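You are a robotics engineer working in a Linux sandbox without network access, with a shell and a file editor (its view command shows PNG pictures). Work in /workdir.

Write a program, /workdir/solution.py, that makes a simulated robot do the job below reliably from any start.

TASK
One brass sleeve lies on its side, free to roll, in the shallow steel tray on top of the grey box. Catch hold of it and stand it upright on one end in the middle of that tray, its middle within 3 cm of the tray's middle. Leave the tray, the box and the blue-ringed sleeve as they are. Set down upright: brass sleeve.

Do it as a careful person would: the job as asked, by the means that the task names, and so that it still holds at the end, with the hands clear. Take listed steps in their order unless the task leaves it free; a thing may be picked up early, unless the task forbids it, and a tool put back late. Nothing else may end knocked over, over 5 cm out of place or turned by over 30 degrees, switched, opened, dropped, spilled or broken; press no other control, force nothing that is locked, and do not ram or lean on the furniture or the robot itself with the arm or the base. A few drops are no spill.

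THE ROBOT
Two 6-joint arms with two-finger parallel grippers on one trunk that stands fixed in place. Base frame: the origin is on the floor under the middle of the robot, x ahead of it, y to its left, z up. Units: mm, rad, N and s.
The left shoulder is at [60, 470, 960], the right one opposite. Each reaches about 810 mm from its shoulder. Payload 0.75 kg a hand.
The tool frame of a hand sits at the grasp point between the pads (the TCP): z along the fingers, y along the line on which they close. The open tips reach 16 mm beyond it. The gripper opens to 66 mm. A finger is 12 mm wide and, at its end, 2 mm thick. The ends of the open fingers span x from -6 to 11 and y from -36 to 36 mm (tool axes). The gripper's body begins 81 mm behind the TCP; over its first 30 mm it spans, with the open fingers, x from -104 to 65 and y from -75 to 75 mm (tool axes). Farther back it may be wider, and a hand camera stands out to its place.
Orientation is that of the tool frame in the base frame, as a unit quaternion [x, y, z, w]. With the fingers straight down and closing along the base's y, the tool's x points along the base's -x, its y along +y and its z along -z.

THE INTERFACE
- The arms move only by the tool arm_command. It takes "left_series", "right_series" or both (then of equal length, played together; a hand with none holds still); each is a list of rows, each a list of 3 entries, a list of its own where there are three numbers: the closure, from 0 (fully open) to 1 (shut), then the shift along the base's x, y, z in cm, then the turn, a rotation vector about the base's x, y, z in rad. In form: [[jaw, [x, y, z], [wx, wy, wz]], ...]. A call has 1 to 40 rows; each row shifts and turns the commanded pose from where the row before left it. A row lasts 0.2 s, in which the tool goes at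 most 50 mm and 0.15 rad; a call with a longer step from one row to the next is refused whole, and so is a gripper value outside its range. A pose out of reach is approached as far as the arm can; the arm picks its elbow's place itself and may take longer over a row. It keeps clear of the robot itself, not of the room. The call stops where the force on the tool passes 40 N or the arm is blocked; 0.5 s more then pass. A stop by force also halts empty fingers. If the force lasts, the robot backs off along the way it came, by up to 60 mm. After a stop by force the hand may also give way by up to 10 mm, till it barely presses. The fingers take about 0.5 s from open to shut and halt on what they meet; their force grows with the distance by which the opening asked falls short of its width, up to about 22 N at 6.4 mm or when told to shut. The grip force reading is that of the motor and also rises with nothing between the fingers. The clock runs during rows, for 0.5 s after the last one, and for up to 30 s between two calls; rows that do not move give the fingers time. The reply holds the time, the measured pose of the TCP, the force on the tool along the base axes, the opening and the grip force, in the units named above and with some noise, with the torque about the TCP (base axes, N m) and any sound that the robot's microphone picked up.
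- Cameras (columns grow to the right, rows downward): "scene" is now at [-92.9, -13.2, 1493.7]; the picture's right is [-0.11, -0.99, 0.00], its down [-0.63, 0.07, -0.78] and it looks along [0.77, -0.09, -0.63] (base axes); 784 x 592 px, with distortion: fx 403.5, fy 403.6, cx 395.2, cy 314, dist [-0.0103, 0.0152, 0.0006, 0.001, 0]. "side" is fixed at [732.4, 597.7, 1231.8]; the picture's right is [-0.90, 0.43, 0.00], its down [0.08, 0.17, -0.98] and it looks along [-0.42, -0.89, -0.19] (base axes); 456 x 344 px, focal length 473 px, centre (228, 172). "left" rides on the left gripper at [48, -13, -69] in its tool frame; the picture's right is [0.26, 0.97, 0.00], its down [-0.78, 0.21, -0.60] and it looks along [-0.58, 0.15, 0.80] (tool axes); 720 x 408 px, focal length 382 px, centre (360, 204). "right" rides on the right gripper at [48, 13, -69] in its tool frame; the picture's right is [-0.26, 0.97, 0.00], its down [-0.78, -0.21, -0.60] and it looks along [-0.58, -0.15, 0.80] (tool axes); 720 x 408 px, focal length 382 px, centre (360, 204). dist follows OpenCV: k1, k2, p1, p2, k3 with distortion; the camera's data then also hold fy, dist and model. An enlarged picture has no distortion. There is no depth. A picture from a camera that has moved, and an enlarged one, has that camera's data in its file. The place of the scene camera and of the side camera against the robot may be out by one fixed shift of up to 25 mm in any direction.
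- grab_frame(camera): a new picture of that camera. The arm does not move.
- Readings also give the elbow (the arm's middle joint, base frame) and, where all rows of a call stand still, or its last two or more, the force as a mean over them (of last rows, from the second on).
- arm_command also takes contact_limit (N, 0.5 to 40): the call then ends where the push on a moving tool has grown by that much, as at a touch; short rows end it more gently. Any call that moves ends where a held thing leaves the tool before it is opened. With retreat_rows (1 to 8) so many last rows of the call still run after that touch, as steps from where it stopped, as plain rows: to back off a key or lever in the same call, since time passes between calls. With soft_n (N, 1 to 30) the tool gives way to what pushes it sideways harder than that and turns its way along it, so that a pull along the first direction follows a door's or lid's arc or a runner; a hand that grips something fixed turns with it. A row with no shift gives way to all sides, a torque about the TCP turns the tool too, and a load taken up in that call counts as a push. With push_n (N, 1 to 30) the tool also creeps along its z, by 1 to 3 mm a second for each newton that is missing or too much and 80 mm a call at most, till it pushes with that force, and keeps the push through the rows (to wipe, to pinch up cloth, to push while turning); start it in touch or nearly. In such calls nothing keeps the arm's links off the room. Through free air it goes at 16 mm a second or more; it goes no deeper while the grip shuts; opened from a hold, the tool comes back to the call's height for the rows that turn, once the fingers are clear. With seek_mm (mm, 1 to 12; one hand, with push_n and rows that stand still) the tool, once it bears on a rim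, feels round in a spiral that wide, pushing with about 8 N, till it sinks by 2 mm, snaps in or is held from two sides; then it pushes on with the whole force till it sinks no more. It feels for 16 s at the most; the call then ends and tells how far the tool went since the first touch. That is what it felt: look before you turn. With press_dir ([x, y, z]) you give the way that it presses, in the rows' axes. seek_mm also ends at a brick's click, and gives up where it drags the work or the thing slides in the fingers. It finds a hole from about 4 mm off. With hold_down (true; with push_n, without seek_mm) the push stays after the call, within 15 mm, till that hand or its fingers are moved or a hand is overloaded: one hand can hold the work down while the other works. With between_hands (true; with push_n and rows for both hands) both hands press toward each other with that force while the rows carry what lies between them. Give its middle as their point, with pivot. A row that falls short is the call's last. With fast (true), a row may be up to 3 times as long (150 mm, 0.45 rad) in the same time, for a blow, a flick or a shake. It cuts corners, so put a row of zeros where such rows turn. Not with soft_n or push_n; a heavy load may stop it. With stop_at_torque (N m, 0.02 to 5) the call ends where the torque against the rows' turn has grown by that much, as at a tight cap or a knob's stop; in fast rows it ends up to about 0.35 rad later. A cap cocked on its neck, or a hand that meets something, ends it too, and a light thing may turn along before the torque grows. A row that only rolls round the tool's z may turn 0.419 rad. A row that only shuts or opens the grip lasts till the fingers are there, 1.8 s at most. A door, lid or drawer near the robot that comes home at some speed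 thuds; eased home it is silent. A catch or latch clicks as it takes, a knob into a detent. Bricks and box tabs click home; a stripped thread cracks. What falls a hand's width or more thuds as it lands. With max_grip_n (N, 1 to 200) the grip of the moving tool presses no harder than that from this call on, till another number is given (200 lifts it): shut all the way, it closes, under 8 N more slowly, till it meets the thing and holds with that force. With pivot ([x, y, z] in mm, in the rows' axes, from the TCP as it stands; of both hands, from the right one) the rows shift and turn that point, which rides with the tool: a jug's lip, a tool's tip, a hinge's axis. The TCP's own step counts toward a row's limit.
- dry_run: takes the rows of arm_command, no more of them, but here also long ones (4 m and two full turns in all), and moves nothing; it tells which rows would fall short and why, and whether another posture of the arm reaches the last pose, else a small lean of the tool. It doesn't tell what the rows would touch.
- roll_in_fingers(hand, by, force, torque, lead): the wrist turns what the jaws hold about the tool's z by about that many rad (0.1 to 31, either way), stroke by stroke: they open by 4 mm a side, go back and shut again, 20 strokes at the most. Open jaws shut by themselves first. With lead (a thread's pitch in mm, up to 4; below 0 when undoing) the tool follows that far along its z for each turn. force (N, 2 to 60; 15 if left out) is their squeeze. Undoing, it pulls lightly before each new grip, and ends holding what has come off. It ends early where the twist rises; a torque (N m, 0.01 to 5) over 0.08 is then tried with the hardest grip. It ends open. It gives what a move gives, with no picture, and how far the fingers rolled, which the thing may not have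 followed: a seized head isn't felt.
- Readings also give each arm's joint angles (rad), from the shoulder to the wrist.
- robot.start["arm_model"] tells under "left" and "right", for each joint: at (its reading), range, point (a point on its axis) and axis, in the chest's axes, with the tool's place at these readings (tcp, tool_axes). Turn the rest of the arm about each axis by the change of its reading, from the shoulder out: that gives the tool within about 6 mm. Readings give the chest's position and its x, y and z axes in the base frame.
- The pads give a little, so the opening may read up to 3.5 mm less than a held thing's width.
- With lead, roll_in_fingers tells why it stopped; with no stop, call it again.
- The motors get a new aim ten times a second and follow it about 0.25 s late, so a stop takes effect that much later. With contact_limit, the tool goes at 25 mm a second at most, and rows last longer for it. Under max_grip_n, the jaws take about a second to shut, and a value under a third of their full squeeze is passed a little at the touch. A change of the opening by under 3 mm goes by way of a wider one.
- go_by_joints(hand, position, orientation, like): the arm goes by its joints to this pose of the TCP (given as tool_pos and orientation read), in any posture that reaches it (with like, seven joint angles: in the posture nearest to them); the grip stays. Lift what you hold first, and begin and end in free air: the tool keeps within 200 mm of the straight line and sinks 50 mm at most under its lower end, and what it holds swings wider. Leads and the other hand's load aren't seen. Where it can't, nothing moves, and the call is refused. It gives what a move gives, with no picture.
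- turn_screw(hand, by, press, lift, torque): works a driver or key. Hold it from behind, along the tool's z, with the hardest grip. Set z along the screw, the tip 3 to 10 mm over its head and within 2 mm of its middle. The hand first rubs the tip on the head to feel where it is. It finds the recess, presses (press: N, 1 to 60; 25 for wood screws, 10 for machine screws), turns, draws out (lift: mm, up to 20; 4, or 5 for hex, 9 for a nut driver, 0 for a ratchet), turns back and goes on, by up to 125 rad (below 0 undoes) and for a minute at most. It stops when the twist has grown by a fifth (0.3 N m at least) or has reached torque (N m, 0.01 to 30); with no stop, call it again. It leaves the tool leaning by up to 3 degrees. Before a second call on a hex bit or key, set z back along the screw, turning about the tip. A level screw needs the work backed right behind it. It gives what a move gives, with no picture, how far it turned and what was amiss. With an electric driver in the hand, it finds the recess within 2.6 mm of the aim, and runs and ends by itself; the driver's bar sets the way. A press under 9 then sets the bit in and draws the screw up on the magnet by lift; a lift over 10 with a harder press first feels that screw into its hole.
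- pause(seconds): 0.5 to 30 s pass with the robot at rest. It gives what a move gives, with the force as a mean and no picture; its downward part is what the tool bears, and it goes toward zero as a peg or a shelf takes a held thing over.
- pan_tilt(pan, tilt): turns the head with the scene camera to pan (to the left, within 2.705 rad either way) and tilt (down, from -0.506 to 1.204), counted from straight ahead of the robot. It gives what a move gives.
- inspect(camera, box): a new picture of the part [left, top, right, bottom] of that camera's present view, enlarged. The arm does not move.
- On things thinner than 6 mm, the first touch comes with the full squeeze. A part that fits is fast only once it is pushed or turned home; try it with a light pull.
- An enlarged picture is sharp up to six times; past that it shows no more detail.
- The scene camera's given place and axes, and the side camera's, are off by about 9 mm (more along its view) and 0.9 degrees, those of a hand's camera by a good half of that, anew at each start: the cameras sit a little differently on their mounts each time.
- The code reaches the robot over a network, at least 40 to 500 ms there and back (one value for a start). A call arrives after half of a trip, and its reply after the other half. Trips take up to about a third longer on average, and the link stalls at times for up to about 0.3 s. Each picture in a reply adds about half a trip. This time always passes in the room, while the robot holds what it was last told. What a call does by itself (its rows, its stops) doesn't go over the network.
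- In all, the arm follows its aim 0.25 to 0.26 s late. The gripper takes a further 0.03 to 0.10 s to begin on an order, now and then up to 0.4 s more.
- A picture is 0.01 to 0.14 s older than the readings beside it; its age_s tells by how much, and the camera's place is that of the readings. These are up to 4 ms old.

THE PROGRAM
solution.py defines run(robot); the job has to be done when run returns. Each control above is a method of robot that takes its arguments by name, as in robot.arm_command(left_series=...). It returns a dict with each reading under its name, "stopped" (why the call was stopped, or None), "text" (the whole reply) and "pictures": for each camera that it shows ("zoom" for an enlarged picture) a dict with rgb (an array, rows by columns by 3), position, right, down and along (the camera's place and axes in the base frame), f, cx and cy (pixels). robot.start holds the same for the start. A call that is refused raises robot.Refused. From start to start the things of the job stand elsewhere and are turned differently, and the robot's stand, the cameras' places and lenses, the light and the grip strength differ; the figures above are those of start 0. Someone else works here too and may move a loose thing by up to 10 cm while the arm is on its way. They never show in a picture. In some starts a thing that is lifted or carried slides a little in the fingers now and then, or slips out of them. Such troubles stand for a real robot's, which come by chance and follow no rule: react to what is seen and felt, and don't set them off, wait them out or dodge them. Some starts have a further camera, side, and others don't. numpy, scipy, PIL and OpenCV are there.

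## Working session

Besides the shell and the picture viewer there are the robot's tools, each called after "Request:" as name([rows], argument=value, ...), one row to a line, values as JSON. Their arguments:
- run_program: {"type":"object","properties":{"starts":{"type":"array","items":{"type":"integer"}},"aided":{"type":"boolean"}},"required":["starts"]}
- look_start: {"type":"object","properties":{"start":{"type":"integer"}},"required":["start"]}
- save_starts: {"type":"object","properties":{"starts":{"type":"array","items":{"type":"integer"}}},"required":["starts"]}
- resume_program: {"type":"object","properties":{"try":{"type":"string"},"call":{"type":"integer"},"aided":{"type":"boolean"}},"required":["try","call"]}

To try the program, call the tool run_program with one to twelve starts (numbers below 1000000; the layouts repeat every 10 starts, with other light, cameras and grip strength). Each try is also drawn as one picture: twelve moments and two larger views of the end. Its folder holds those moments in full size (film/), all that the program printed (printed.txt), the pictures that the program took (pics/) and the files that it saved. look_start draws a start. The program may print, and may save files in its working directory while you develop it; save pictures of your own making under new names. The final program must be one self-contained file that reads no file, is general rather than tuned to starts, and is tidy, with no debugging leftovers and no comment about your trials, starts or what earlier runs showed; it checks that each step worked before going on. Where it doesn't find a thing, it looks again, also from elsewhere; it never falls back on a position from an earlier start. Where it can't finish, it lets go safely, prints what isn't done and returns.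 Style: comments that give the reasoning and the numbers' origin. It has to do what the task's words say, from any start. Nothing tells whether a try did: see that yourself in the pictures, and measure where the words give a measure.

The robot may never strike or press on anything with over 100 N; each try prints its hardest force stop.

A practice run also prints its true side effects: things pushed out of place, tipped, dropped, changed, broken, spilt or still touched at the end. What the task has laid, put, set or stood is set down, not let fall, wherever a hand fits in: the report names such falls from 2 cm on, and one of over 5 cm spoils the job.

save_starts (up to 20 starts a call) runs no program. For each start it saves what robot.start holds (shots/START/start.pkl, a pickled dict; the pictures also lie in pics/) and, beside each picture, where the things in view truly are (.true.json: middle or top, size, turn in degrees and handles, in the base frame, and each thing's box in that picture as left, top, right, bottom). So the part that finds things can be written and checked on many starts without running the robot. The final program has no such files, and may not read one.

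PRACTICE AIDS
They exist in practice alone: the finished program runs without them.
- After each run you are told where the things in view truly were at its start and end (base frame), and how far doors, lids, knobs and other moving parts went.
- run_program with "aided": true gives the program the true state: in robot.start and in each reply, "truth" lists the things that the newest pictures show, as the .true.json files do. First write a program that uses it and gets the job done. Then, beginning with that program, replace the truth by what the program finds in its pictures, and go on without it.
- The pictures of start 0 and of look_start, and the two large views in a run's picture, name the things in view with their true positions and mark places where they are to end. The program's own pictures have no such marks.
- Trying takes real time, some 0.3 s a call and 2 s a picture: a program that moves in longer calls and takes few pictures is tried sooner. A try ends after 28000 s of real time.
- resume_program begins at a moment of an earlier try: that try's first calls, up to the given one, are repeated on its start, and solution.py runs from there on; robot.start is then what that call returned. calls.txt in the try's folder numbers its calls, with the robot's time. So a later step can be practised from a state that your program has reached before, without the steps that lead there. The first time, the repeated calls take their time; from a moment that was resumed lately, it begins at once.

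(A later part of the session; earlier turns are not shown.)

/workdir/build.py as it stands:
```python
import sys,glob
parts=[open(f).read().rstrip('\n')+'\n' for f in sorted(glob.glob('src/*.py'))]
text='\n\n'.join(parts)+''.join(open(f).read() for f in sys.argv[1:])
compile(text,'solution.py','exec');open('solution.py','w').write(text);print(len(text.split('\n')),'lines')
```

```bash
cd /workdir && cat src/3_arm.py src/4_plan.py
```

```text
# ------------------------------------------------------------------ moving

SHOULDER, ELBOW, WRIST, ROLL = 1, 2, 4, 5

# Lengths of a row, which lasts 0.2 s.
BRISK, CAREFUL, SLOW = 30.0, 10.0, 4.0

# The angle by which a joint gives way to the hand's weight, for each mm of lever.
# It follows from the tilt of a hand at rest: 0.0115 rad, with levers of 720 mm
# in all. The sleeve's weight doubles it.
SAG = 1.6e-5

# Where the left hand waits: beside the head camera's view of the bench, and as
# high as the hands start. The right one waits opposite.
PARK_PLACE = np.array([270.0, 290.0, 1140.0])


class Arm:
    """One arm with its hand and camera, steered by its joints.

    The joints are soft and stick, so the aim of each leads it by a little. Every
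    move keeps that lead, and the readings tell what is left to correct. The
    shoulder sticks most (0.03 to 0.05 rad, or 2 to 3 cm of height at the hand),
    so the fine moves leave it where it is.
    """

    def __init__(self, robot, side):
        self.robot, self.side = robot, side
        start = robot.start
        model = {key: np.array(value) for key, value in start["arm_model"][side].items()}
        chest = Pose(np.array(start["chest position"]), np.array(start["chest axes"]).T)
        self.real = length(model["axis"]) > 0.5  # One of the seven is a filler.
        self.first_joints = model["at"][self.real]
        self.first_pose = chest.outward(Pose(model["tcp"], model["tool_axes"].T))
        self.pivots = chest.carry(model["point"][self.real])
        self.hinges = model["axis"][self.real] @ chest.axes.T

        upper_arm, forearm = np.diff(self.pivots[[SHOULDER, ELBOW, WRIST]], axis=0)
        self.span = length(upper_arm) + length(forearm)
        self.hand_length = length(self.first_pose.place - self.pivots[WRIST])
        # Elbow and wrist stay 0.25 rad short of straight, where the posture could flip.
        self.low, self.high = model["range"][self.real].T
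        straight = self.first_joints[ELBOW] - np.arccos(unit(upper_arm) @ unit(forearm))
        self.low[[ELBOW, WRIST]] = straight + 0.25, 0.25

        tool = Pose(np.array(start[side + "_tool_pos"]),
                    Rotation.from_quat(start[side + "_orientation"]).as_matrix())
        self.given_mount = self.mount = tool.inward(camera_pose(start["pictures"][side]))
        self.finger_pictures, self.cast = [start["pictures"][side]["rgb"]], None
        self.skew = np.eye(3)  # Turns the tool's axes as read into the true ones.
        self.closure, self.parked = 0, False
        self.read(start)
        self.reset_aim()

    def read(self, reply):
        self.joints = np.array(reply[self.side + "_joint angles"])[self.real]
        self.opening = reply[self.side + "_opening"]

    def reset_aim(self):
        """At the start and after a stop, rows count from where the arm is, but for its sag."""
        heights = [self.forward(self.joints + turn).place[2] for turn in 0.01 * np.eye(6)]
        levers = (np.array(heights) - self.pose.place[2]) / 0.01
        self.lead = (2 if self.holding else 1) * SAG * levers
        self.aim = self.joints + self.lead

    def brace(self):
        """Have the shoulder's motor bear the sleeve, since friction would read as a force.

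        So loaded, the shoulder sinks till its lead is 0.03 rad; from there it sticks
        over at least 0.03 rad more, and midway its friction bears nothing.
        """
        self.lead[SHOULDER] = -0.045

    @property
    def pose(self):
        return self.forward(self.joints)

    @property
    def holding(self):
        """Fingers that are told to shut stay apart only while something is between them."""
        return self.closure == 1 and self.opening > 3

    def forward(self, joints):
        place, axes = self.first_pose
        turns = rotation(self.hinges * (joints - self.first_joints)[:, None])
        for pivot, turn in zip(self.pivots[::-1], turns[::-1]):
            place, axes = pivot + turn @ (place - pivot), turn @ axes
        return Pose(place, self.skew @ axes)

    def stretch(self, pose):
        """The share of its span that the arm needs for this pose of the tool."""
        wrist = pose.place - self.hand_length * pose.axes[:, 2] @ self.skew
        return length(wrist - self.pivots[SHOULDER]) / self.span

    def solve(self, goal, seed, keep_shoulder=False):
        """The joints that come nearest to the goal; its place counts before its slope."""
        free = [joint for joint in range(ROLL) if joint != SHOULDER or not keep_shoulder]
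        joints = np.clip(seed, self.low + 1e-3, self.high - 1e-3)

        def miss(values):
            joints[free] = values
            pose = self.forward(joints)
            return np.r_[pose.place - goal.place, 20 * (pose.axes[:, 2] - goal.axes[:, 2])]

        joints[free] = least_squares(miss, joints[free], xtol=1e-4,
                                     bounds=(self.low[free], self.high[free])).x
        joints[ROLL] = 0
        x, y, _ = goal.axes[:, 0] @ self.forward(joints).axes
        joints[ROLL] = np.arctan2(y, x) * np.sign(self.hinges[ROLL] @ self.first_pose.axes[:, 2])
        return np.clip(joints, self.low, self.high)

    def command(self, rows):
        """Play the rows; tell whether all of them ran."""
        for first in range(0, len(rows), 40):
            reply = self.robot.arm_command(**{self.side + "_series": rows[first:first + 40]})
            self.read(reply)
            if reply["stopped"]:
                self.reset_aim()
                return False
        return True

    def row(self, shift=np.zeros(3), turn=np.zeros(3)):
        return [self.closure, (shift / 10).tolist(), (turn @ self.skew).tolist()]

    def straight_way(self, target):
        """Joints on the way to the target joints that keep the TCP on a straight line."""
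        begin, change = self.pose.place, target - self.joints
        shift = self.forward(target).place - begin
        count = int(max(length(shift) / 30, np.abs(change).max() / 0.25)) + 1
        for part in np.arange(1, count) / count:
            seed = self.joints + part * change
            yield self.solve(Pose(begin + part * shift, self.forward(seed).axes), seed,
                             keep_shoulder=self.holding or abs(change[SHOULDER]) < 0.1)
        yield target

    def spare_shoulder(self, target):
        """Leave a turn that is too small to unstick the shoulder to the other joints."""
        if abs(target[SHOULDER] - self.joints[SHOULDER]) > 0.04:
            return target
        seed = target.copy()
        seed[SHOULDER] = self.joints[SHOULDER]
        return self.solve(self.forward(target), seed, keep_shoulder=True)

    def leg(self, target, pace):
        """Go to these joints. Friction alone can read as 40 N, so a stop is tried twice more."""
        loaded = self.holding
        for _ in range(3):
            if loaded:
                target = self.spare_shoulder(target)
            aims = [self.aim] + [joints + self.lead for joints in self.straight_way(target)]
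            poses = [self.forward(aim) for aim in aims]
            rows = []
            for before, after in zip(poses, poses[1:]):
                shift = after.place - before.place
                turn = rotation_vector(after.axes @ before.axes.T)
                count = int(max(length(shift) / pace, length(turn) / 0.14)) + 1
                rows += [self.row(shift / count, turn / count)] * count
            self.aim, self.parked = aims[-1], False
            arrived = self.command(rows + [self.row()])
            if loaded and not arrived:
                self.set_jaws(1)  # If the stop was for a lost load, the fingers now shut.
            if loaded and not self.holding:
                raise Setback("the sleeve slipped out of the fingers")
            if arrived:
                self.lead = self.aim - self.joints
                return
        raise Setback(f"the {self.side} arm is blocked")

    def travel(self, target, pace):
        """Go to these joints; with a load, in legs of under 45 degrees.

        The arm's sag grows by 15 mm in half a turn of the wrist, enough to scrape
        the sleeve on the floor. Each leg makes up what the one before has lost.
        """
        stops = list(self.straight_way(target))[2:-1:3] if self.holding else []
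        for joints in stops + [target]:
            self.leg(joints, pace)

    def nudge(self, goal, pace):
        self.travel(self.solve(goal, self.joints, keep_shoulder=True), pace)

    def settle(self, goal, pace, tolerance):
        """Nudge the tool till it reads within the tolerance of the goal."""
        for _ in range(6):
            if length(self.pose.place - goal.place) < tolerance:
                return
            self.nudge(goal, pace)
        if length(self.pose.place - goal.place) > tolerance + 5:
            raise Setback(f"the {self.side} hand does not get to its goal")

    def reach(self, goal, pace, tolerance):
        self.travel(self.solve(goal, self.joints), pace)
        self.settle(goal, pace, tolerance)

    def park(self):
        if not self.parked:
            place = PARK_PLACE * [1, np.sign(self.pivots[SHOULDER, 1]), 1]
            self.reach(Pose(place, np.diag([-1.0, 1.0, -1.0])), BRISK, 40)
            self.parked = True

    def set_jaws(self, *closures):
        """Step the jaws through these closures, then give them 0.6 s to come to rest."""
        self.closure = closures[-1]
        self.command([[closure, [0, 0, 0], [0, 0, 0]] for closure in closures] + [self.row()] * 3)

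    def picture(self):
        return self.robot.grab_frame(camera=self.side)["pictures"][self.side]

    def learn_camera(self, picture):
        """Take the camera's colour cast and its true place from a wide view, the fingers open."""
        self.cast = View(picture, self.given_mount).cast
        # Overlaid with earlier pictures, the fingers stay as they are and the background fades.
        self.finger_pictures.append(picture["rgb"])
        overlay = {**picture, "rgb": np.mean(self.finger_pictures, axis=0)}
        shift, share = fit_camera_shift(View(overlay, self.given_mount))
        if share > LEAST_SHARE:
            self.mount = self.given_mount.shifted(shift)

    def view(self, picture, tool):
        """The hand camera's view without the fingers, in a frame where the tool has this pose."""
        view = View(picture, tool.outward(self.mount), self.cast)
        for side in (1, -1):
            view.hide(tool.carry(finger(self.opening, side)))
        return view
# ---------------------------------------------------------------- planning

# The pads take the sleeve this far from its middle, toward the end that is to be
# on top. Its weight (5.5 N) then swivels it toward upright, if at all.
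GRIP_OFFSET = 10.0

# Height of the carried sleeve's middle over the tray's floor. Tilted, it reaches
# 43 mm below its middle; the rest is room for the arm's sag. Should it slip, it
# falls less than 4 cm.
CARRY_HEIGHT = 63.0


def hand_axes(heading, slope, lean=0.0):
    """Fingers along the heading and sloping down, camera on top; then leant about the heading."""
    down = rotation(heading * lean) @ -UP
    z = np.cos(slope) * heading + np.sin(slope) * down
    x = np.sin(slope) * heading - np.cos(slope) * down
    return np.c_[x, np.cross(z, x), z]


class Grip(NamedTuple):
    """How the hand is turned on the sleeve.

    With its camera on top it can stand the sleeve up. With the camera below, its
    bulky housing is out of the tray's way: it can slope less and reach farther.
    """
    heading: np.ndarray
    slope: float
    lean: float
    camera_on_top: bool

    def pose(self, sleeve, standoff=0.0):
        """The tool's pose on this sleeve, or so far back along the way to it."""
        if sleeve.upright:
            heading, place = self.heading, sleeve.middle + GRIP_OFFSET * UP
        else:
            heading = unit(sleeve.axis * LEVEL) * np.sign(sleeve.axis @ self.heading)
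            place = sleeve.middle - GRIP_OFFSET * heading
        axes = hand_axes(heading, self.slope, self.lean)
        # Coming in at 60 degrees, the hand clears the rim and keeps the sleeve in sight.
        way = hand_axes(heading, 60 * DEGREE, self.lean)[:, 2]
        return Pose(place - standoff * way, axes if self.camera_on_top else axes * [-1, -1, 1])


def clearance(pose, tray):
    """How near the hand comes to the tray. All outside the rim counts as being as high as it."""
    points = tray.inward(pose).carry(HAND)
    inside = (RIM_HALF - 2 - np.abs(points[:, :2])).min(axis=1)
    above = points[:, 2] - RIM_HEIGHT
    to_rim = np.where((inside > 0) & (above > 0),
                      np.hypot(inside, above), np.maximum(inside, above))
    return min(to_rim.min(), points[:, 2].min())


def strain(arm, pose, tray):
    """A cost that rises as the hand nears the tray and the arm nears its full span.

    It is 0 with 8 mm and 5 % to spare, and 25 with no room or 1 % to spare. The
    span is taken 25 mm higher up, since the sleeve is to be carried there.
    """
    tight = max(8 - clearance(pose, tray), 0) / 1.6
    stretched = max(arm.stretch(pose.shifted(25 * UP)) - 0.95, 0) / 0.008
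    return tight ** 2 + stretched ** 2


def outward_heading(arm, place):
    """The heading that takes the hand farthest: straight away from its shoulder."""
    return unit((place - arm.pivots[SHOULDER]) * LEVEL)


def easy_heading(arm, place):
    """Away from the robot's middle and a little outward.

    Straight outward with the camera on top, the wrist would be past the end of its roll.
    """
    return unit(unit(place * LEVEL) + 0.4 * outward_heading(arm, place))


def standing_pose(held, tray, heading, tilt=0.0):
    """The tool's pose that stands the held sleeve in the tray's middle, leaning by the tilt."""
    down = held.axis if held.axis[2] > 0 else -held.axis
    ahead = unit(np.array([0, 0, 1]) - down[2] * down)
    across = np.cross(-UP, heading)
    axes = (rotation(across * tilt) @ np.c_[heading, across, -UP]
            @ np.array([ahead, np.cross(down, ahead), down]))
    sleeve = Sleeve(axes @ held.middle, axes @ held.axis)
    return Pose(tray.place - sleeve.middle * LEVEL - sleeve.bottom * UP, axes)


def possible_grips(arm, sleeve):
    slopes = np.arange(27, 64, 3) * DEGREE
    if sleeve.upright:
        swings = rotation(np.outer([-0.7, -0.45, 0.45, 0.7], UP))
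        choices = swings @ outward_heading(arm, sleeve.middle), slopes, [0.0], [True]
    else:
        # Leaning by more than 24 degrees, the lower finger would meet the floor.
        leans = np.arange(-24, 25, 3) * DEGREE
        choices = np.outer([1, -1], unit(sleeve.axis * LEVEL)), slopes, leans, [True, False]
    return itertools.starmap(Grip, itertools.product(*choices))


def grip_cost(arm, grip, tray, sleeve):
    """The strain of taking the sleeve and of setting it down; odd angles count a little."""
    taking = grip.pose(sleeve)
    best_slope = (35 if sleeve.upright else 48) * DEGREE
    oddness = ((grip.slope - best_slope) ** 2 + grip.lean ** 2) / (8 * DEGREE) ** 2
    standing = standing_pose(taking.inward(sleeve), tray, outward_heading(arm, tray.place))
    # A hard stand can be eased by a tilt, and is still better than gripping twice.
    afterwards = min(strain(arm, standing, tray), 25) if grip.camera_on_top else 35
    return strain(arm, taking, tray) + oddness + afterwards


def choose_grip(arms, tray, sleeve):
    """The best arm and grip, of those that fit into the tray and lie within reach."""
    options = [(arm, grip) for arm in arms for grip in possible_grips(arm, sleeve)
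               if arm.stretch(grip.pose(sleeve)) < 0.99 and clearance(grip.pose(sleeve), tray) > -1]
    for arm, grip in sorted(options, key=lambda option: grip_cost(*option, tray, sleeve)):
        # The wrist must have some roll left for the corrections on the way.
        if abs(arm.solve(grip.pose(sleeve), arm.joints)[ROLL]) < arm.high[ROLL] - 0.2:
            return arm, grip
    raise Setback("neither hand can grip the sleeve where it lies")


def choose_stand(arm, tray, held):
    """The tool's pose that holds the sleeve upright over the tray's middle.

    The sleeve is round, so the hand may point any way. It points as nearly
    outward as it can without the shoulder having to turn back under the load.
    """
    outward = outward_heading(arm, tray.place)
    # If the sleeve has swivelled too far to be held upright, it is set down
    # leaning; it rights itself from any tilt under atan(26.7 / 33.5) = 38 degrees.
    tilt = min(np.arange(-50, 51, 2) * DEGREE, key=lambda tilt: (
        (tilt / (5 * DEGREE)) ** 2 + strain(arm, standing_pose(held, tray, outward, tilt), tray)))
    present_side = np.copysign(1, np.cross(outward, arm.pose.axes[:, 2])[2])
    choice, joints = None, arm.joints
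    for swing in np.arange(0, 80, 3) * DEGREE:
        pose = standing_pose(held, tray, rotation(present_side * swing * UP) @ outward, tilt)
        pose = pose.shifted((tray.place[2] + CARRY_HEIGHT - pose.outward(held).middle[2]) * UP)
        if choice and arm.stretch(pose) > 0.985:
            break
        choice, joints = pose, arm.solve(pose, joints)
        if (joints[SHOULDER] > arm.joints[SHOULDER] - 0.005
                and abs(joints[ROLL]) < arm.high[ROLL] - 0.2):
            break
    return choice


def choose_lay(arm, tray):
    """The tool's pose that holds the sleeve, gripped camera below, over an easier place.

    From a slope of 42 degrees on, the camera clears the rim.
    """
    heading = easy_heading(arm, tray.place)
    sleeve = Sleeve(tray.place - 30 * heading + CARRY_HEIGHT * UP, heading)
    return Grip(heading, 42 * DEGREE, 0.0, camera_on_top=False).pose(sleeve)
```

```bash
cd /workdir && cat src/5_job.py
```

```text
# ----------------------------------------------------------------- the job

# The task allows 30 mm; the head camera tells the sleeve's place in the tray to 4 mm.
ALLOWED_OFFSET = 24.0

# Pan and tilt of the head: at the bench ahead, then nearer, farther and to either side.
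HEAD_POSES = (0.0, 0.68), (0.0, 0.95), (0.0, 0.45), (0.5, 0.75), (-0.5, 0.75)

# The stops on the way to the grip: standoff, pace and tolerance. At 75 mm the tips
# are above the sleeve wherever it lies; at 26 mm they are about to pass its flanks,
# with 6 mm to spare on either side.
APPROACH = (75, BRISK, 8.0), (45, CAREFUL, 4.0), (26, SLOW, 3.0), (2, SLOW, 2.5)

ATTEMPTS = 8


def level(tray):
    """The tray stands level, so the tilt that a camera sees is that camera's error."""
    x = unit(tray.axes[:, 0] * LEVEL)
    return Pose(tray.place, np.c_[x, np.cross(UP, x), UP])


def zoom(robot, wide, place):
    """The head camera's enlarged view of all the tray, if the sleeve at this place is in it."""
    pixel = wide.project(place)
    half = 205 * wide.focal / ((place - wide.camera.place) @ wide.camera.axes[:, 2])
    box = np.array([pixel.real, pixel.imag] * 2) + half * np.array([-1, -0.75, 1, 0.75])
    box = np.clip(box, 0, wide.light.shape[::-1] * 2).astype(int).tolist()
    picture = robot.inspect(camera="scene", box=box)["pictures"]["zoom"]
    return View(picture, camera_pose(picture))


def tray_around(view, place):
    """The best fit of a tray around the brass at this place, and its share.

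    The sleeve may lie anywhere in the tray, and the camera's axes are good to a
    degree. Dark flanks make a patch seem smaller, and so up to a quarter farther.
    """
    sight = place - view.camera.place
    shift_doubts = np.array([[45, 0, 0], [0, 50, 0], 50 * unit(sight)])
    turn_doubts = np.diag([0.012, 0.012, 0.3])
    fits = [fit_tray(view, Pose(anchor - RADIUS * UP, np.eye(3)), anchor, shift_doubts, turn_doubts)
            for anchor in view.camera.place + np.outer([0.76, 0.89, 1.02], sight)]
    return max(fits, key=lambda fit: fit[1])


def survey(robot, arms):
    """The tray and the sleeve by the head camera. Other brass has no tray around it."""
    for pan, tilt in HEAD_POSES:
        robot.pan_tilt(pan=pan, tilt=tilt)
        picture = robot.grab_frame(camera="scene")["pictures"]["scene"]
        wide = View(picture, camera_pose(picture))
        finds = []
        for place in brass_patches(wide):
            # The arms reach 81 cm, and what they can get at lies below the parked hands.
            if place[2] > PARK_PLACE[2] or all(length(place - arm.pivots[SHOULDER]) > 1000
                                               for arm in arms):
                continue
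            view = zoom(robot, wide, place)
            tray, share = tray_around(view, place)
            if share > LEAST_SHARE:
                finder = SleeveFinder(view)
                sleeve = finder.in_tray(tray)
                finds.append((min(share, finder.share(sleeve)), tray, sleeve))
        share, tray, sleeve = max(finds, key=lambda find: find[0], default=(0, None, None))
        if share > LEAST_SHARE:
            return level(tray), level(tray).outward(tray.inward(sleeve))
    raise Setback("the head camera finds no tray with a sleeve in it")


def find_again(view, expected, doubt):
    """The sleeve, if it is still within three doubts (mm) and 15 degrees of where it was."""
    finder = SleeveFinder(view)
    sleeve = finder.near(expected, doubt)
    if (finder.share(sleeve) < LEAST_SHARE or length(sleeve.middle - expected.middle) > 3 * doubt
            or sleeve.axis @ expected.axis < np.cos(15 * DEGREE)):
        raise Setback("the sleeve is no longer where it was")
    return sleeve


def look_over(arm, tray, sleeve):
    """Tray and sleeve as the hand's camera finds them, in terms of this arm's readings.

    From 300 mm off, with the fingers 20 degrees down, the tray shows between
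    them. Its level rim also tells how the hand is truly turned.
    """
    axes = hand_axes(easy_heading(arm, tray.place), 20 * DEGREE)
    ahead = axes @ (arm.mount.place + 300 * arm.mount.axes[:, 2])
    target = tray.place + (sleeve.middle - tray.place) * [0, 0.6, 0]
    arm.reach(Pose(target - ahead, axes), BRISK, 15)
    picture = arm.picture()
    arm.learn_camera(picture)
    view = arm.view(picture, arm.pose)
    # The head camera's place is out by up to 35 mm, and 6 degrees at the hand add 30 mm.
    seen = find_again(view, sleeve, 22)
    # The sleeve settles all about the tray but a turn round its own axis, unless it has rolled.
    turn = rotation(np.cross(sleeve.axis, seen.axis))
    guess = Pose(seen.middle, turn).outward(tray.shifted(-sleeve.middle))
    seen_tray, share = fit_tray(view, guess, seen.middle, np.diag([12, 12, 1.5]),
                                0.01 * np.eye(3) + 0.04 * np.outer(seen.axis, seen.axis))
    # With so good a guess, less of the rim is proof enough.
    if share < 0.7 * LEAST_SHARE:
        raise Setback(f"the {arm.side} hand's camera does not find the tray around the sleeve")
    in_tool = arm.pose.inward(seen_tray), arm.pose.inward(seen)
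    arm.skew = tray.axes @ seen_tray.axes.T @ arm.skew
    return [arm.pose.outward(thing) for thing in in_tool]


def take(arm, grip, sleeve):
    """Close in on the sleeve by sight and grip it; return where it lay.

    The hand goes on to the next stop only when a look confirms the one before,
    so it follows a sleeve that rolls. The readings' error changes with the
    posture, by less and less as the steps get shorter.
    """
    for standoff, pace, tolerance in APPROACH:
        for look in range(6):
            move = arm.settle if look else arm.reach
            move(grip.pose(sleeve, standoff), pace, tolerance)
            view = arm.view(arm.picture(), arm.pose)
            expected, sleeve = sleeve, find_again(view, sleeve, tolerance + 3)
            if length(sleeve.middle - expected.middle) < tolerance:
                break
        else:
            raise Setback("the sleeve does not keep still")
    # The pads meet the sleeve at a closure of 0.19; shut, they press with all their force.
    arm.set_jaws(0.08, 0.16, 0.24, 1)
    # They give by up to 3.5 mm, and the fingers stand wider apart behind their tips.
    if not -6 < arm.opening - 2 * RADIUS < 3:
        arm.set_jaws(0)
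        raise Setback("the fingers did not shut on the sleeve's diameter")
    return sleeve


def lift(arm, tray, sleeve):
    """Raise the sleeve. Edging 5 mm toward the middle keeps it from dragging on a wall."""
    rise = tray.place[2] + CARRY_HEIGHT - sleeve.middle[2]
    inward = unit((tray.place - sleeve.middle) * LEVEL)
    arm.brace()
    arm.settle(arm.pose.shifted(rise * UP + 5 * inward), CAREFUL, 4)


def look_in_hand(arm, held):
    """How the sleeve sits in the fingers now (tool frame); it may have slid.

    If the picture does not tell, it is taken to sit as before: the fingers
    still feel it, and it is set down by touch.
    """
    finder = SleeveFinder(arm.view(arm.picture(), Pose(np.zeros(3), np.eye(3))))
    seen = finder.in_fingers(held)
    return seen if finder.share(seen) > LEAST_SHARE else held


def turn_upright(arm, tray, held):
    """Bring the sleeve upright over the tray's middle; return how it is then held."""
    for _ in range(4):
        held = look_in_hand(arm, held)
        goal = choose_stand(arm, tray, held)
        now, wanted = arm.pose.outward(held), goal.outward(held)
        if (length(now.middle - wanted.middle) < 8
                and abs(now.axis @ wanted.axis) > np.cos(5 * DEGREE)):
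            break
        arm.reach(goal, CAREFUL, 4)
    return held


def set_down(arm, gap):
    """Lower the sleeve till the tray bears it, about `gap` mm down, and let go.

    Friction drowns the force reading, but the height tells: the hand stops
    sinking. Three steps of 4 mm that gain less than one also take the load's sag
    out of the arm. Well above the floor it takes six, as sticking joints stall
    the hand too. The gap is good to 10 mm; any deeper, the fingers are sliding.
    """
    top, depths = arm.pose, [0.0]
    try:
        while depths[-1] < gap + 12:
            arm.nudge(top.shifted(-(depths[-1] + 4) * UP), SLOW)
            depths.append(top.place[2] - arm.pose.place[2])
            steps = 3 if depths[-1] > gap - 10 else 6
            if len(depths) > steps and depths[-1] < depths[-1 - steps] + 4:
                break
    finally:  # A hand that is blocked on its way down has met the floor as well.
        arm.set_jaws(0.24, 0.16, 0.08, 0)


def handle(arm, grip, tray, sleeve):
    """Stand the sleeve in the tray's middle or, if this grip can't, lay it within easier reach."""
    tray, sleeve = look_over(arm, tray, sleeve)
    sleeve = take(arm, grip, sleeve)
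    held = arm.pose.inward(sleeve)
    # Seen from close by, the sleeve gives the floor's height best.
    floor = sleeve.middle[2] - (HALF_LENGTH if sleeve.upright else RADIUS)
    tray = tray.shifted((floor - tray.place[2]) * UP)
    lift(arm, tray, sleeve)
    if grip.camera_on_top:
        held = turn_upright(arm, tray, held)
    else:
        arm.reach(choose_lay(arm, tray), CAREFUL, 4)
    set_down(arm, arm.pose.outward(held).bottom - floor)


def withdraw(arm):
    """Set the sleeve down, if it is still held, and get clear of it: up first, then back."""
    if arm.holding:
        set_down(arm, CARRY_HEIGHT - RADIUS)
    arm.nudge(arm.pose.shifted(25 * UP), CAREFUL)
    arm.reach(arm.pose.shifted(20 * UP - 70 * arm.pose.axes[:, 2]), CAREFUL, 30)
    if arm.closure:
        arm.set_jaws(0)


def run(robot):
    """Look, handle the sleeve and look again, till it is seen to stand with the hands clear."""
    arms = [Arm(robot, side) for side in ("left", "right")]
    for attempts_left in range(ATTEMPTS, -1, -1):
        try:
            for arm in arms:
                arm.park()
            tray, sleeve = survey(robot, arms)
            offset = length((sleeve.middle - tray.place) * LEVEL)
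            print(f"The sleeve {'stands' if sleeve.upright else 'lies'} "
                  f"{offset:.0f} mm from the tray's middle.")
            if sleeve.upright and offset < ALLOWED_OFFSET:
                print("Done.")
                return
            if attempts_left:
                arm, grip = choose_grip(arms, tray, sleeve)
                try:
                    handle(arm, grip, tray, sleeve)
                finally:
                    withdraw(arm)
        except (Setback, robot.Refused) as setback:
            print(f"Setback: {setback}.")
    print("Not done: the sleeve is not seen to stand upright in the tray's middle.")
```

```bash
cd /workdir && python build.py && grep -n -i "truth\|open(\|imwrite\|debug\|start 0\|trial run" solution.py; python -m pyflakes solution.py 2>&1 | head; cp solution.py solution_v21.py
```

```text
1127 lines
python3.13: No module named pyflakes
```

Request:
run_program(starts=[140,141,142,143,144,145,146,147,148,149])

```text
start 140: the program ran to its end; ended at 81 s after 46 calls; force stops 0; side effects: none; picture: runs/021_start140/film.png
truly, at the start (base frame, mm): brass sleeve middle [515.0, 19.0, 1010.0], turned -90.0 degrees; blank tray top [570.0, 19.0, 983.0], turned -90.0 degrees; steel tray middle [570.0, 19.0, 990.0], turned -90.0 degrees; box lid middle [570.0, 19.0, 967.0], turned 0.0 degrees; shipping box middle [570.0, 19.0, 911.0], turned 0.0 degrees
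truly, at the end (base frame, mm): brass sleeve middle [568.0, 23.0, 1017.0], turned 53.0 degrees; blank tray top [570.0, 19.0, 983.0], turned -90.0 degrees; steel tray middle [570.0, 19.0, 990.0], turned -90.0 degrees; box lid middle [570.0, 19.0, 967.0], turned 0.0 degrees
truly, parts that move: parts scale tare button slides from 0 (shut) to 2 (open) mm: -0 at the start, -0 to -0 on the way, -0 at the end; slide back button slides from 0 (shut) to 4 (open) mm: -0 at the start, -0 to -0 on the way, -0 at the end
The sleeve lies 55 mm from the tray's middle.
The sleeve stands 6 mm from the tray's middle.
Done.

start 141: the program ran to its end; ended at 108 s after 54 calls; force stops 0; side effects: none; picture: runs/021_start141/film.png
truly, at the start (base frame, mm): brass sleeve middle [434.0, 0.0, 1010.0], turned -90.0 degrees; blank tray top [489.0, 0.0, 983.0], turned -90.0 degrees; steel tray middle [489.0, 0.0, 990.0], turned -90.0 degrees; box lid middle [489.0, 0.0, 967.0], turned 0.0 degrees; shipping box middle [489.0, 0.0, 911.0], turned 0.0 degrees
truly, at the end (base frame, mm): brass sleeve middle [492.0, 4.0, 1017.0], turned 79.0 degrees; blank tray top [489.0, 0.0, 983.0], turned -90.0 degrees; steel tray middle [489.0, 0.0, 990.0], turned -90.0 degrees; box lid middle [489.0, 0.0, 967.0], turned 0.0 degrees; shipping box middle [489.0, 0.0, 911.0], turned 0.0 degrees
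truly, parts that move: parts scale tare button slides from 0 (shut) to 2 (open) mm: -0 at the start, -0 to -0 on the way, -0 at the end; slide back button slides from 0 (shut) to 4 (open) mm: -0 at the start, -0 to -0 on the way, -0 at the end
The sleeve lies 54 mm from the tray's middle.
The sleeve stands 6 mm from the tray's middle.
Done.

start 142: the program ran to its end; ended at 94 s after 48 calls; force stops 0; side effects: none; picture: runs/021_start142/film.png
truly, at the start (base frame, mm): brass sleeve middle [465.0, 6.0, 1010.0], turned -90.0 degrees; blank tray top [520.0, 6.0, 983.0], turned -90.0 degrees; steel tray middle [520.0, 6.0, 990.0], turned -90.0 degrees; box lid middle [520.0, 6.0, 967.0], turned 0.0 degrees; shipping box middle [520.0, 6.0, 911.0], turned 0.0 degrees
truly, at the end (base frame, mm): brass sleeve middle [519.0, 2.0, 1017.0], turned 104.0 degrees; blank tray top [520.0, 6.0, 983.0], turned -90.0 degrees; steel tray middle [520.0, 6.0, 990.0], turned -90.0 degrees; box lid middle [520.0, 6.0, 967.0], turned 0.0 degrees; shipping box middle [520.0, 6.0, 911.0], turned 0.0 degrees
truly, parts that move: parts scale tare button slides from 0 (shut) to 2 (open) mm: -0 at the start, -0 to -0 on the way, -0 at the end; slide back button slides from 0 (shut) to 4 (open) mm: -0 at the start, -0 to -0 on the way, -0 at the end
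The sleeve lies 56 mm from the tray's middle.
The sleeve stands 4 mm from the tray's middle.
Done.

start 143: the program ran to its end; ended at 80 s after 45 calls; force stops 0; side effects: none; picture: runs/021_start143/film.png
truly, at the start (base frame, mm): brass sleeve middle [465.0, -34.0, 1010.0], turned -90.0 degrees; blank tray top [520.0, -34.0, 983.0], turned -90.0 degrees; steel tray middle [520.0, -34.0, 990.0], turned -90.0 degrees; box lid middle [520.0, -34.0, 967.0], turned 0.0 degrees; shipping box middle [520.0, -34.0, 911.0], turned 0.0 degrees
truly, at the end (base frame, mm): brass sleeve middle [520.0, -37.0, 1017.0], turned 106.0 degrees; blank tray top [520.0, -34.0, 983.0], turned -90.0 degrees; steel tray middle [520.0, -34.0, 990.0], turned -90.0 degrees; box lid middle [520.0, -34.0, 967.0], turned 0.0 degrees; shipping box middle [520.0, -34.0, 911.0], turned 0.0 degrees
truly, parts that move: parts scale tare button slides from 0 (shut) to 2 (open) mm: -0 at the start, -0 to -0 on the way, -0 at the end; slide back button slides from 0 (shut) to 4 (open) mm: -0 at the start, -0 to -0 on the way, -0 at the end; slide out button slides from 0 (shut) to 4 (open) mm: -0 at the start, -0 to -0 on the way, -0 at the end; ram back button slides from 0 (shut) to 4 (open) mm: -0 at the start, -0 to -0 on the way, -0 at the end
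The sleeve lies 53 mm from the tray's middle.
The sleeve stands 4 mm from the tray's middle.
Done.

start 144: the program ran to its end; ended at 125 s after 58 calls; force stops 0; side effects: none; picture: runs/021_start144/film.png
truly, at the start (base frame, mm): brass sleeve middle [490.0, 0.0, 1010.0], turned -90.0 degrees; blank tray top [545.0, 0.0, 983.0], turned -90.0 degrees; steel tray middle [545.0, 0.0, 990.0], turned -90.0 degrees; box lid middle [545.0, 0.0, 967.0], turned 0.0 degrees; shipping box middle [545.0, 0.0, 911.0], turned 0.0 degrees
truly, at the end (base frame, mm): brass sleeve middle [551.0, 2.0, 1017.0], turned 68.0 degrees; blank tray top [545.0, 0.0, 983.0], turned -90.0 degrees; steel tray middle [545.0, 0.0, 990.0], turned -90.0 degrees; box lid middle [545.0, 0.0, 967.0], turned 0.0 degrees
truly, parts that move: parts scale tare button slides from 0 (shut) to 2 (open) mm: -0 at the start, -0 to -0 on the way, -0 at the end; slide back button slides from 0 (shut) to 4 (open) mm: -0 at the start, -0 to -0 on the way, -0 at the end; slide out button slides from 0 (shut) to 4 (open) mm: -0 at the start, -0 to -0 on the way, -0 at the end; cycle start button slides from 0 (shut) to 4 (open) mm: -0 at the start, -0 to -0 on the way, -0 at the end
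The sleeve lies 54 mm from the tray's middle.
The sleeve stands 7 mm from the tray's middle.
Done.

start 145: the program ran to its end; ended at 103 s after 50 calls; force stops 0; side effects: none; picture: runs/021_start145/film.png
truly, at the start (base frame, mm): brass sleeve middle [515.0, 33.0, 1010.0], turned -90.0 degrees; blank tray top [570.0, 33.0, 983.0], turned -90.0 degrees; steel tray middle [570.0, 33.0, 990.0], turned -90.0 degrees; box lid middle [570.0, 33.0, 967.0], turned 0.0 degrees; shipping box middle [570.0, 33.0, 911.0], turned 0.0 degrees
truly, at the end (base frame, mm): brass sleeve middle [572.0, 30.0, 1017.0], turned 69.0 degrees; blank tray top [570.0, 33.0, 983.0], turned -90.0 degrees; steel tray middle [570.0, 33.0, 990.0], turned -90.0 degrees; box lid middle [570.0, 33.0, 967.0], turned 0.0 degrees
truly, parts that move: parts scale tare button slides from 0 (shut) to 2 (open) mm: -0 at the start, -0 to -0 on the way, -0 at the end; slide back button slides from 0 (shut) to 4 (open) mm: -0 at the start, -0 to -0 on the way, -0 at the end; slide out button slides from 0 (shut) to 4 (open) mm: -0 at the start, -0 to -0 on the way, -0 at the end
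The sleeve lies 54 mm from the tray's middle.
The sleeve stands 4 mm from the tray's middle.
Done.

start 146: the program ran to its end; ended at 101 s after 56 calls; force stops 0; side effects: none; picture: runs/021_start146/film.png
truly, at the start (base frame, mm): brass sleeve middle [465.0, 63.0, 1010.0], turned -90.0 degrees; blank tray top [520.0, 63.0, 983.0], turned -90.0 degrees; steel tray middle [520.0, 63.0, 990.0], turned -90.0 degrees; box lid middle [520.0, 63.0, 967.0], turned 0.0 degrees; shipping box middle [520.0, 63.0, 911.0], turned 0.0 degrees
truly, at the end (base frame, mm): brass sleeve middle [522.0, 83.0, 1017.0], turned 83.0 degrees; blank tray top [520.0, 63.0, 983.0], turned -90.0 degrees; steel tray middle [520.0, 63.0, 990.0], turned -90.0 degrees; box lid middle [520.0, 63.0, 967.0], turned 0.0 degrees; shipping box middle [520.0, 63.0, 911.0], turned 0.0 degrees
truly, parts that move: parts scale tare button slides from 0 (shut) to 2 (open) mm: -0 at the start, -0 to -0 on the way, -0 at the end; slide back button slides from 0 (shut) to 4 (open) mm: -0 at the start, -0 to -0 on the way, -0 at the end
The sleeve lies 54 mm from the tray's middle.
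The sleeve stands 20 mm from the tray's middle.
Done.

start 147: the program ran to its end; ended at 92 s after 48 calls; force stops 0; side effects: none; picture: runs/021_start147/film.png
truly, at the start (base frame, mm): brass sleeve middle [415.0, 69.0, 1010.0], turned -90.0 degrees; blank tray top [470.0, 69.0, 983.0], turned -90.0 degrees; steel tray middle [470.0, 69.0, 990.0], turned -90.0 degrees; box lid middle [470.0, 69.0, 967.0], turned 0.0 degrees; shipping box middle [470.0, 69.0, 911.0], turned 0.0 degrees; parts scale tare button middle [629.0, -96.0, 869.0], slid to -0.0 (shut 0.0, open 2.0)
truly, at the end (base frame, mm): brass sleeve middle [471.0, 84.0, 1017.0], turned 78.0 degrees; blank tray top [470.0, 69.0, 983.0], turned -90.0 degrees; steel tray middle [470.0, 69.0, 990.0], turned -90.0 degrees; box lid middle [470.0, 69.0, 967.0], turned 0.0 degrees; shipping box middle [470.0, 69.0, 911.0], turned 0.0 degrees
truly, parts that move: parts scale tare button slides from 0 (shut) to 2 (open) mm: -0 at the start, -0 to -0 on the way, -0 at the end; slide back button slides from 0 (shut) to 4 (open) mm: -0 at the start, -0 to -0 on the way, -0 at the end; slide out button slides from 0 (shut) to 4 (open) mm: -0 at the start, -0 to -0 on the way, -0 at the end
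The sleeve lies 56 mm from the tray's middle.
The sleeve stands 15 mm from the tray's middle.
Done.

start 148: the program ran to its end; ended at 81 s after 45 calls; force stops 0; side effects: none; picture: runs/021_start148/film.png
truly, at the start (base frame, mm): brass sleeve middle [515.0, 81.0, 1010.0], turned -90.0 degrees; blank tray top [570.0, 81.0, 983.0], turned -90.0 degrees; steel tray middle [570.0, 81.0, 990.0], turned -90.0 degrees; box lid middle [570.0, 81.0, 967.0], turned 0.0 degrees; shipping box middle [570.0, 81.0, 911.0], turned 0.0 degrees
truly, at the end (base frame, mm): brass sleeve middle [567.0, 78.0, 1017.0], turned 66.0 degrees; blank tray top [570.0, 81.0, 983.0], turned -90.0 degrees; steel tray middle [570.0, 81.0, 990.0], turned -90.0 degrees; box lid middle [570.0, 81.0, 967.0], turned 0.0 degrees; shipping box middle [570.0, 81.0, 911.0], turned 0.0 degrees
truly, parts that move: parts scale tare button slides from 0 (shut) to 2 (open) mm: -0 at the start, -0 to -0 on the way, -0 at the end; slide back button slides from 0 (shut) to 4 (open) mm: -0 at the start, -0 to -0 on the way, -0 at the end; slide out button slides from 0 (shut) to 4 (open) mm: -0 at the start, -0 to -0 on the way, -0 at the end
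The sleeve lies 54 mm from the tray's middle.
The sleeve stands 4 mm from the tray's middle.
Done.

start 149: the program ran to its end; ended at 104 s after 46 calls; force stops 0; side effects: none; picture: runs/021_start149/film.png
truly, at the start (base frame, mm): brass sleeve middle [515.0, 22.0, 1010.0], turned -90.0 degrees; blank tray top [570.0, 22.0, 983.0], turned -90.0 degrees; steel tray middle [570.0, 22.0, 990.0], turned -90.0 degrees; box lid middle [570.0, 22.0, 967.0], turned 0.0 degrees; shipping box middle [570.0, 22.0, 911.0], turned 0.0 degrees
truly, at the end (base frame, mm): brass sleeve middle [570.0, 23.0, 1017.0], turned 34.0 degrees; blank tray top [570.0, 22.0, 983.0], turned -90.0 degrees; steel tray middle [570.0, 22.0, 990.0], turned -90.0 degrees; box lid middle [570.0, 22.0, 967.0], turned 0.0 degrees
truly, parts that move: parts scale tare button slides from 0 (shut) to 2 (open) mm: -0 at the start, -0 to -0 on the way, -0 at the end; slide back button slides from 0 (shut) to 4 (open) mm: -0 at the start, -0 to -0 on the way, -0 at the end; slide out button slides from 0 (shut) to 4 (open) mm: -0 at the start, -0 to -0 on the way, -0 at the end
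The sleeve lies 54 mm from the tray's middle.
The sleeve stands 1 mm from the tray's middle.
Done.
```

View /workdir/runs/021_start146/film.png

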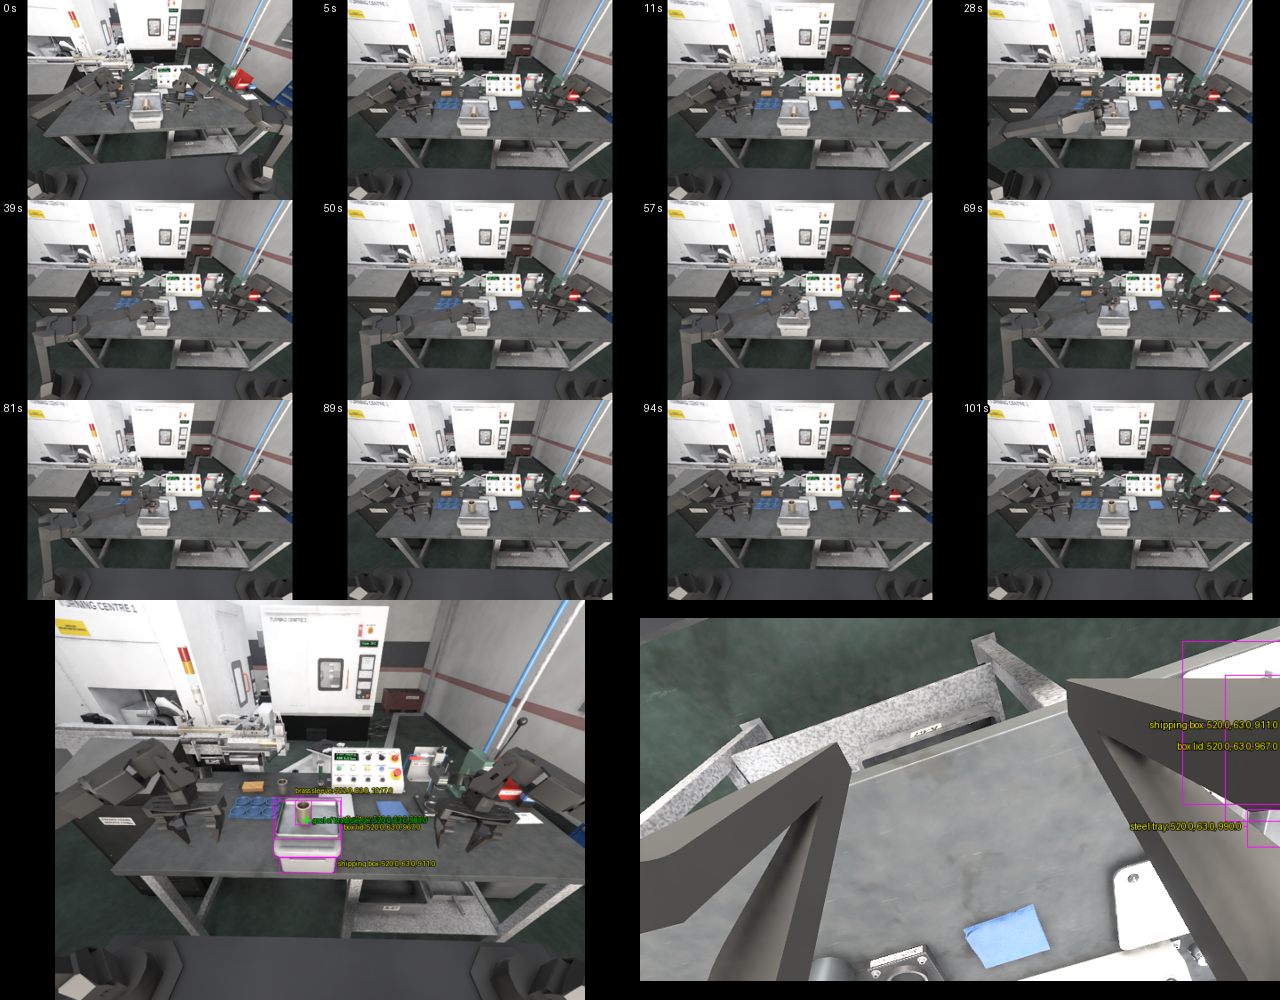

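```bash
cd /workdir && ls runs/021_start146 runs/021_start146/pics runs/021_start147/pics && cut -c1-170 runs/021_start146/calls.txt && cat dev.py
```

```text
runs/021_start146:
calls.txt
film
film.png
pics
printed.txt
solution.py

runs/021_start146/pics:
000_left.json
000_left.png
000_right.json
000_right.png
000_scene.json
000_scene.png
000_side.json
000_side.png
005_scene.json
005_scene.png
006_zoom.json
006_zoom.png
007_zoom.json
007_zoom.png
009_zoom.json
009_zoom.png
010_zoom.json
010_zoom.png
014_left.json
014_left.png
016_left.json
016_left.png
019_left.json
019_left.png
022_left.json
022_left.png
025_left.json
025_left.png
028_left.json
028_left.png
032_left.json
032_left.png
033_left.json
033_left.png
038_left.json
038_left.png
046_left.json
046_left.png
066_scene.json
066_scene.png
067_zoom.json
067_zoom.png
068_zoom.json
068_zoom.png
070_zoom.json
070_zoom.png
071_zoom.json
071_zoom.png

runs/021_start147/pics:
000_left.json
000_left.png
000_right.json
000_right.png
000_scene.json
000_scene.png
000_side.json
000_side.png
005_scene.json
005_scene.png
006_zoom.json
006_zoom.png
007_zoom.json
007_zoom.png
008_zoom.json
008_zoom.png
010_zoom.json
010_zoom.png
011_zoom.json
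011_zoom.png
015_left.json
015_left.png
017_left.json
017_left.png
020_left.json
020_left.png
022_left.json
022_left.png
025_left.json
025_left.png
030_left.json
030_left.png
038_left.json
038_left.png
058_scene.json
058_scene.png
059_zoom.json
059_zoom.png
060_zoom.json
060_zoom.png
062_zoom.json
062_zoom.png
1 1.8 s arm_command
2 4.1 s arm_command
3 5.2 s pan_tilt
4 5.3 s grab_frame
5 5.5 s inspect
6 10.8 s inspect
7 14.5 s inspect
8 17.4 s inspect
9 27.8 s arm_command
10 27.8 s grab_frame
11 31.8 s arm_command
12 31.9 s grab_frame
13 33.4 s arm_command
14 33.4 s grab_frame
15 35.4 s arm_command
16 36.4 s arm_command
17 36.5 s grab_frame
18 39.0 s arm_command
19 39.1 s grab_frame
20 40.9 s arm_command
21 42.1 s arm_command
22 42.2 s grab_frame
23 44.9 s arm_command
24 46.0 s arm_command
25 46.1 s grab_frame
26 46.9 s grab_frame
27 50.0 s arm_command
28 52.2 s arm_command
29 53.2 s arm_command
30 53.2 s grab_frame
31 57.1 s arm_command
32 59.1 s arm_command
33 61.1 s arm_command
34 63.1 s arm_command
35 64.3 s arm_command
36 64.4 s grab_frame
37 67.7 s arm_command
38 68.8 s arm_command
39 70.0 s arm_command
40 71.2 s arm_command
41 72.4 s arm_command
42 73.6 s arm_command
43 74.8 s arm_command
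44 76.0 s arm_command
45 77.2 s arm_command
46 78.4 s arm_command
47 81.0 s arm_command
48 82.4 s arm_command
49 85.0 s arm_command
50 87.8 s arm_command
51 88.9 s pan_tilt
52 89.0 s grab_frame
53 89.2 s inspect
54 94.3 s inspect
55 98.0 s inspect
56 100.8 s inspect


# ================= development harness (never part of the final file)
import pickle, sys, time, traceback
np.set_printoptions(precision=1, suppress=True, linewidth=220)
class _Robot:
    def __init__(s, r): s.r=r; s.start=r.start; s.Refused=r.Refused; s.T={}; s.last=r.start; s.n=0; s.note(r.start); s.pics=[]
    def note(s, rep):
        for t in rep.get('truth') or []: s.T[t['name']]=t
    def __getattr__(s, name):
        def call(**kw):
            rep=getattr(s.r,name)(**kw); s.n+=1; s.note(rep)
            if 'left_tool_pos' in rep: s.last=rep
            return rep
        return call
    def sleeve(s):
        t=s.T.get('brass sleeve')
        if not t: return None
        y,k=np.radians(t['yaw']+90),np.radians(t['tilt'])
        return Sleeve(np.array(t['centre'],float),np.array([np.cos(y)*np.sin(k),np.sin(y)*np.sin(k),np.cos(k)]))
    def tray(s):
        t=s.T.get('blank tray'); return np.array(t['top'],float) if t else np.zeros(3)
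_R=None;_LOG=[]
def _where():
    names=[f.name for f in traceback.extract_stack()]
    return '/'.join(n for n in names if n in('park','survey','look_over','take','lift','turn_upright','carry','set_down','withdraw','settle','set_jaws','free_it','roll_clear'))
def _wrap(owner,name,after):
    f=getattr(owner,name) if not isinstance(owner,dict) else owner[name]
    def g(*a,**k):
        t0=time.process_time(); r=f(*a,**k)
        try: after(r,time.process_time()-t0,*a,**k)
        except Exception as x: print('HarnessError',repr(x))
        return r
    if isinstance(owner,dict): owner[name]=g
    else: setattr(owner,name,g)
def _f3(v): return '['+' '.join('%.3f'%x for x in v)+']'
def _read(r,dt,arm,reply):
    if not hasattr(arm,'aim'): return
    snd=[l for l in reply['text'].split('\n') if 'sound' in l or 'hear' in l]
    print(f"{_R.n:3d} {reply['time']:5.1f} {arm.side[0]} {_where():22s}",arm.pose.place,'miss',arm.pose.place-arm.forward(arm.aim-arm.lead).place,'q',_f3(arm.joints),'lead',(1000*(arm.aim-arm.joints)).round().astype(int),'F%.0f'%length(reply[arm.side+'_ft_force']),'o',arm.opening,reply['stopped'] or '',*snd)
_wrap(Arm,'read',_read)
def _view(r,dt,v,picture,camera,cast=None): v.rgb=np.array(picture['rgb']); v.picture=picture; v.n=_R.n
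_wrap(View,'__init__',_view)
def _draw(v,paths,col):
    for p in paths: cv2.polylines(v.rgb,[(np.c_[p.real,p.imag].clip(-9e3,9e3)*8).round().astype(np.int32)],False,col,1,cv2.LINE_AA,3)
    cv2.imwrite('fit_%03d.jpg'%v.n,v.rgb[...,::-1])
def _keep(kind,v,arg,res):
    _LOG.append(dict(kind=kind,n=v.n,where=_where(),picture=v.picture,camera=tuple(v.camera),free=v.free>0,cast=v.cast,arg=arg,res=res,truth=dict(_R.T)))
def _tray(r,dt,v,guess,*d):
    _draw(v,[v.project(r[0].carry(g)) for g in (RIM,FOOT)],(0,255,0)); _keep('tray',v,(tuple(guess),d),(tuple(r[0]),r[1]))
    if r[1]>.29 or 'survey' not in _where(): print(f'    @{v.n} TRAY',r[0].place,'err',r[0].place-_R.tray(),'turn',np.degrees(rotation_vector(r[0].axes)),'share %.2f'%r[1],'%.1fs'%dt)
_wrap(globals(),'fit_tray',_tray)
_wrap(globals(),'fit_camera_shift',lambda r,dt,v:print('    CAM',r[0],'share %.2f'%r[1]))
_ARM=[None]
_wrap(Arm,'picture',lambda r,dt,arm:_ARM.__setitem__(0,arm))
def _sl(kind):
    def after(s,dt,F,arg,*more):
        o,e,a,b=F.lines(Sleeve(s.middle[None],s.axis[None]),30); _draw(F.view,[o[0]]+([a[0],b[0]] if e[0] else []),(255,0,0)); _keep(kind,F.view,tuple(arg),tuple(s))
        t=_R.sleeve(); x=''
        w=_ARM[0].pose.outward(s) if kind=='in_fingers' else s
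        if kind=='in_fingers': x='swivel %.0f'%np.degrees(np.arctan2(s.axis[0],s.axis[2]))
        if kind=='near': x=f'tool {_ARM[0].pose.inward(s).middle} drift {s.middle-arg.middle}'
        if kind=='in_tray': x=f'rel {arg.inward(s).middle}'+(f' relerr {arg.inward(s).middle-(t.middle-_R.tray())}' if t else '')
        print(f'    @{F.view.n} {kind.upper()}',s.middle,'tilt %.0f yaw %.0f'%(w.tilt/DEGREE,(np.degrees(np.arctan2(w.axis[1],w.axis[0]))+90)%180-90),x,'share %.2f'%F.share(s),
              f'TRUE {t.middle-_R.tray()} tilt {t.tilt/DEGREE:.0f} err {w.middle-t.middle}' if t else '','%.1fs'%dt)
    return after
for _k in('in_tray','near','in_fingers'): _wrap(SleeveFinder,_k,_sl(_k))
_wrap(globals(),'choose_grip',lambda r,dt,arms,tray,sl:print('    GRIP',r[0].side,'' if r[1].camera_on_top else 'BELOW','heading %.0f slope %.0f lean %.0f clear %.1f stretch %.3f'%(np.degrees(np.arctan2(r[1].heading[1],r[1].heading[0])),r[1].slope/DEGREE,r[1].lean/DEGREE,clearance(r[1].pose(sl),tray),r[0].stretch(r[1].pose(sl))),'%.1fs'%dt))
_wrap(globals(),'choose_stand',lambda r,dt,arm,tray,held:print('    STAND',r.place,'heading %.0f slope %.0f tilt %.0f stretch %.3f'%(np.degrees(np.arctan2(r.axes[1,2],r.axes[0,2])),-np.degrees(np.arcsin(r.axes[2,2])),r.outward(held).tilt/DEGREE,arm.stretch(r)),'%.1fs'%dt))
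_wrap(globals(),'look_over',lambda r,dt,arm,*a:print('    OVER tray err',r[0].place-_R.tray(),'skew',np.degrees(rotation_vector(arm.skew))))
_run=run
def run(robot):
    global _R
    _R=_Robot(robot)
    try:
        if '_prelude' in globals(): _prelude(_R)
        _run(_R)
    except Exception: traceback.print_exc(file=sys.stdout)
    pickle.dump(_LOG,open('log.pkl','wb'))
    t=_R.sleeve()
    if t: print('END',t.middle-_R.tray(),'tilt',t.tilt/DEGREE)
    print('.'+' '*2000+'.')
```

```bash
cd /workdir && sed -i "/print('.'+' '\*2000+'.')/d" dev.py && tail -4 dev.py && python build.py dev.py
```

```text
    except Exception: traceback.print_exc(file=sys.stdout)
    pickle.dump(_LOG,open('log.pkl','wb'))
    t=_R.sleeve()
    if t: print('END',t.middle-_R.tray(),'tilt',t.tilt/DEGREE)
1208 lines
```

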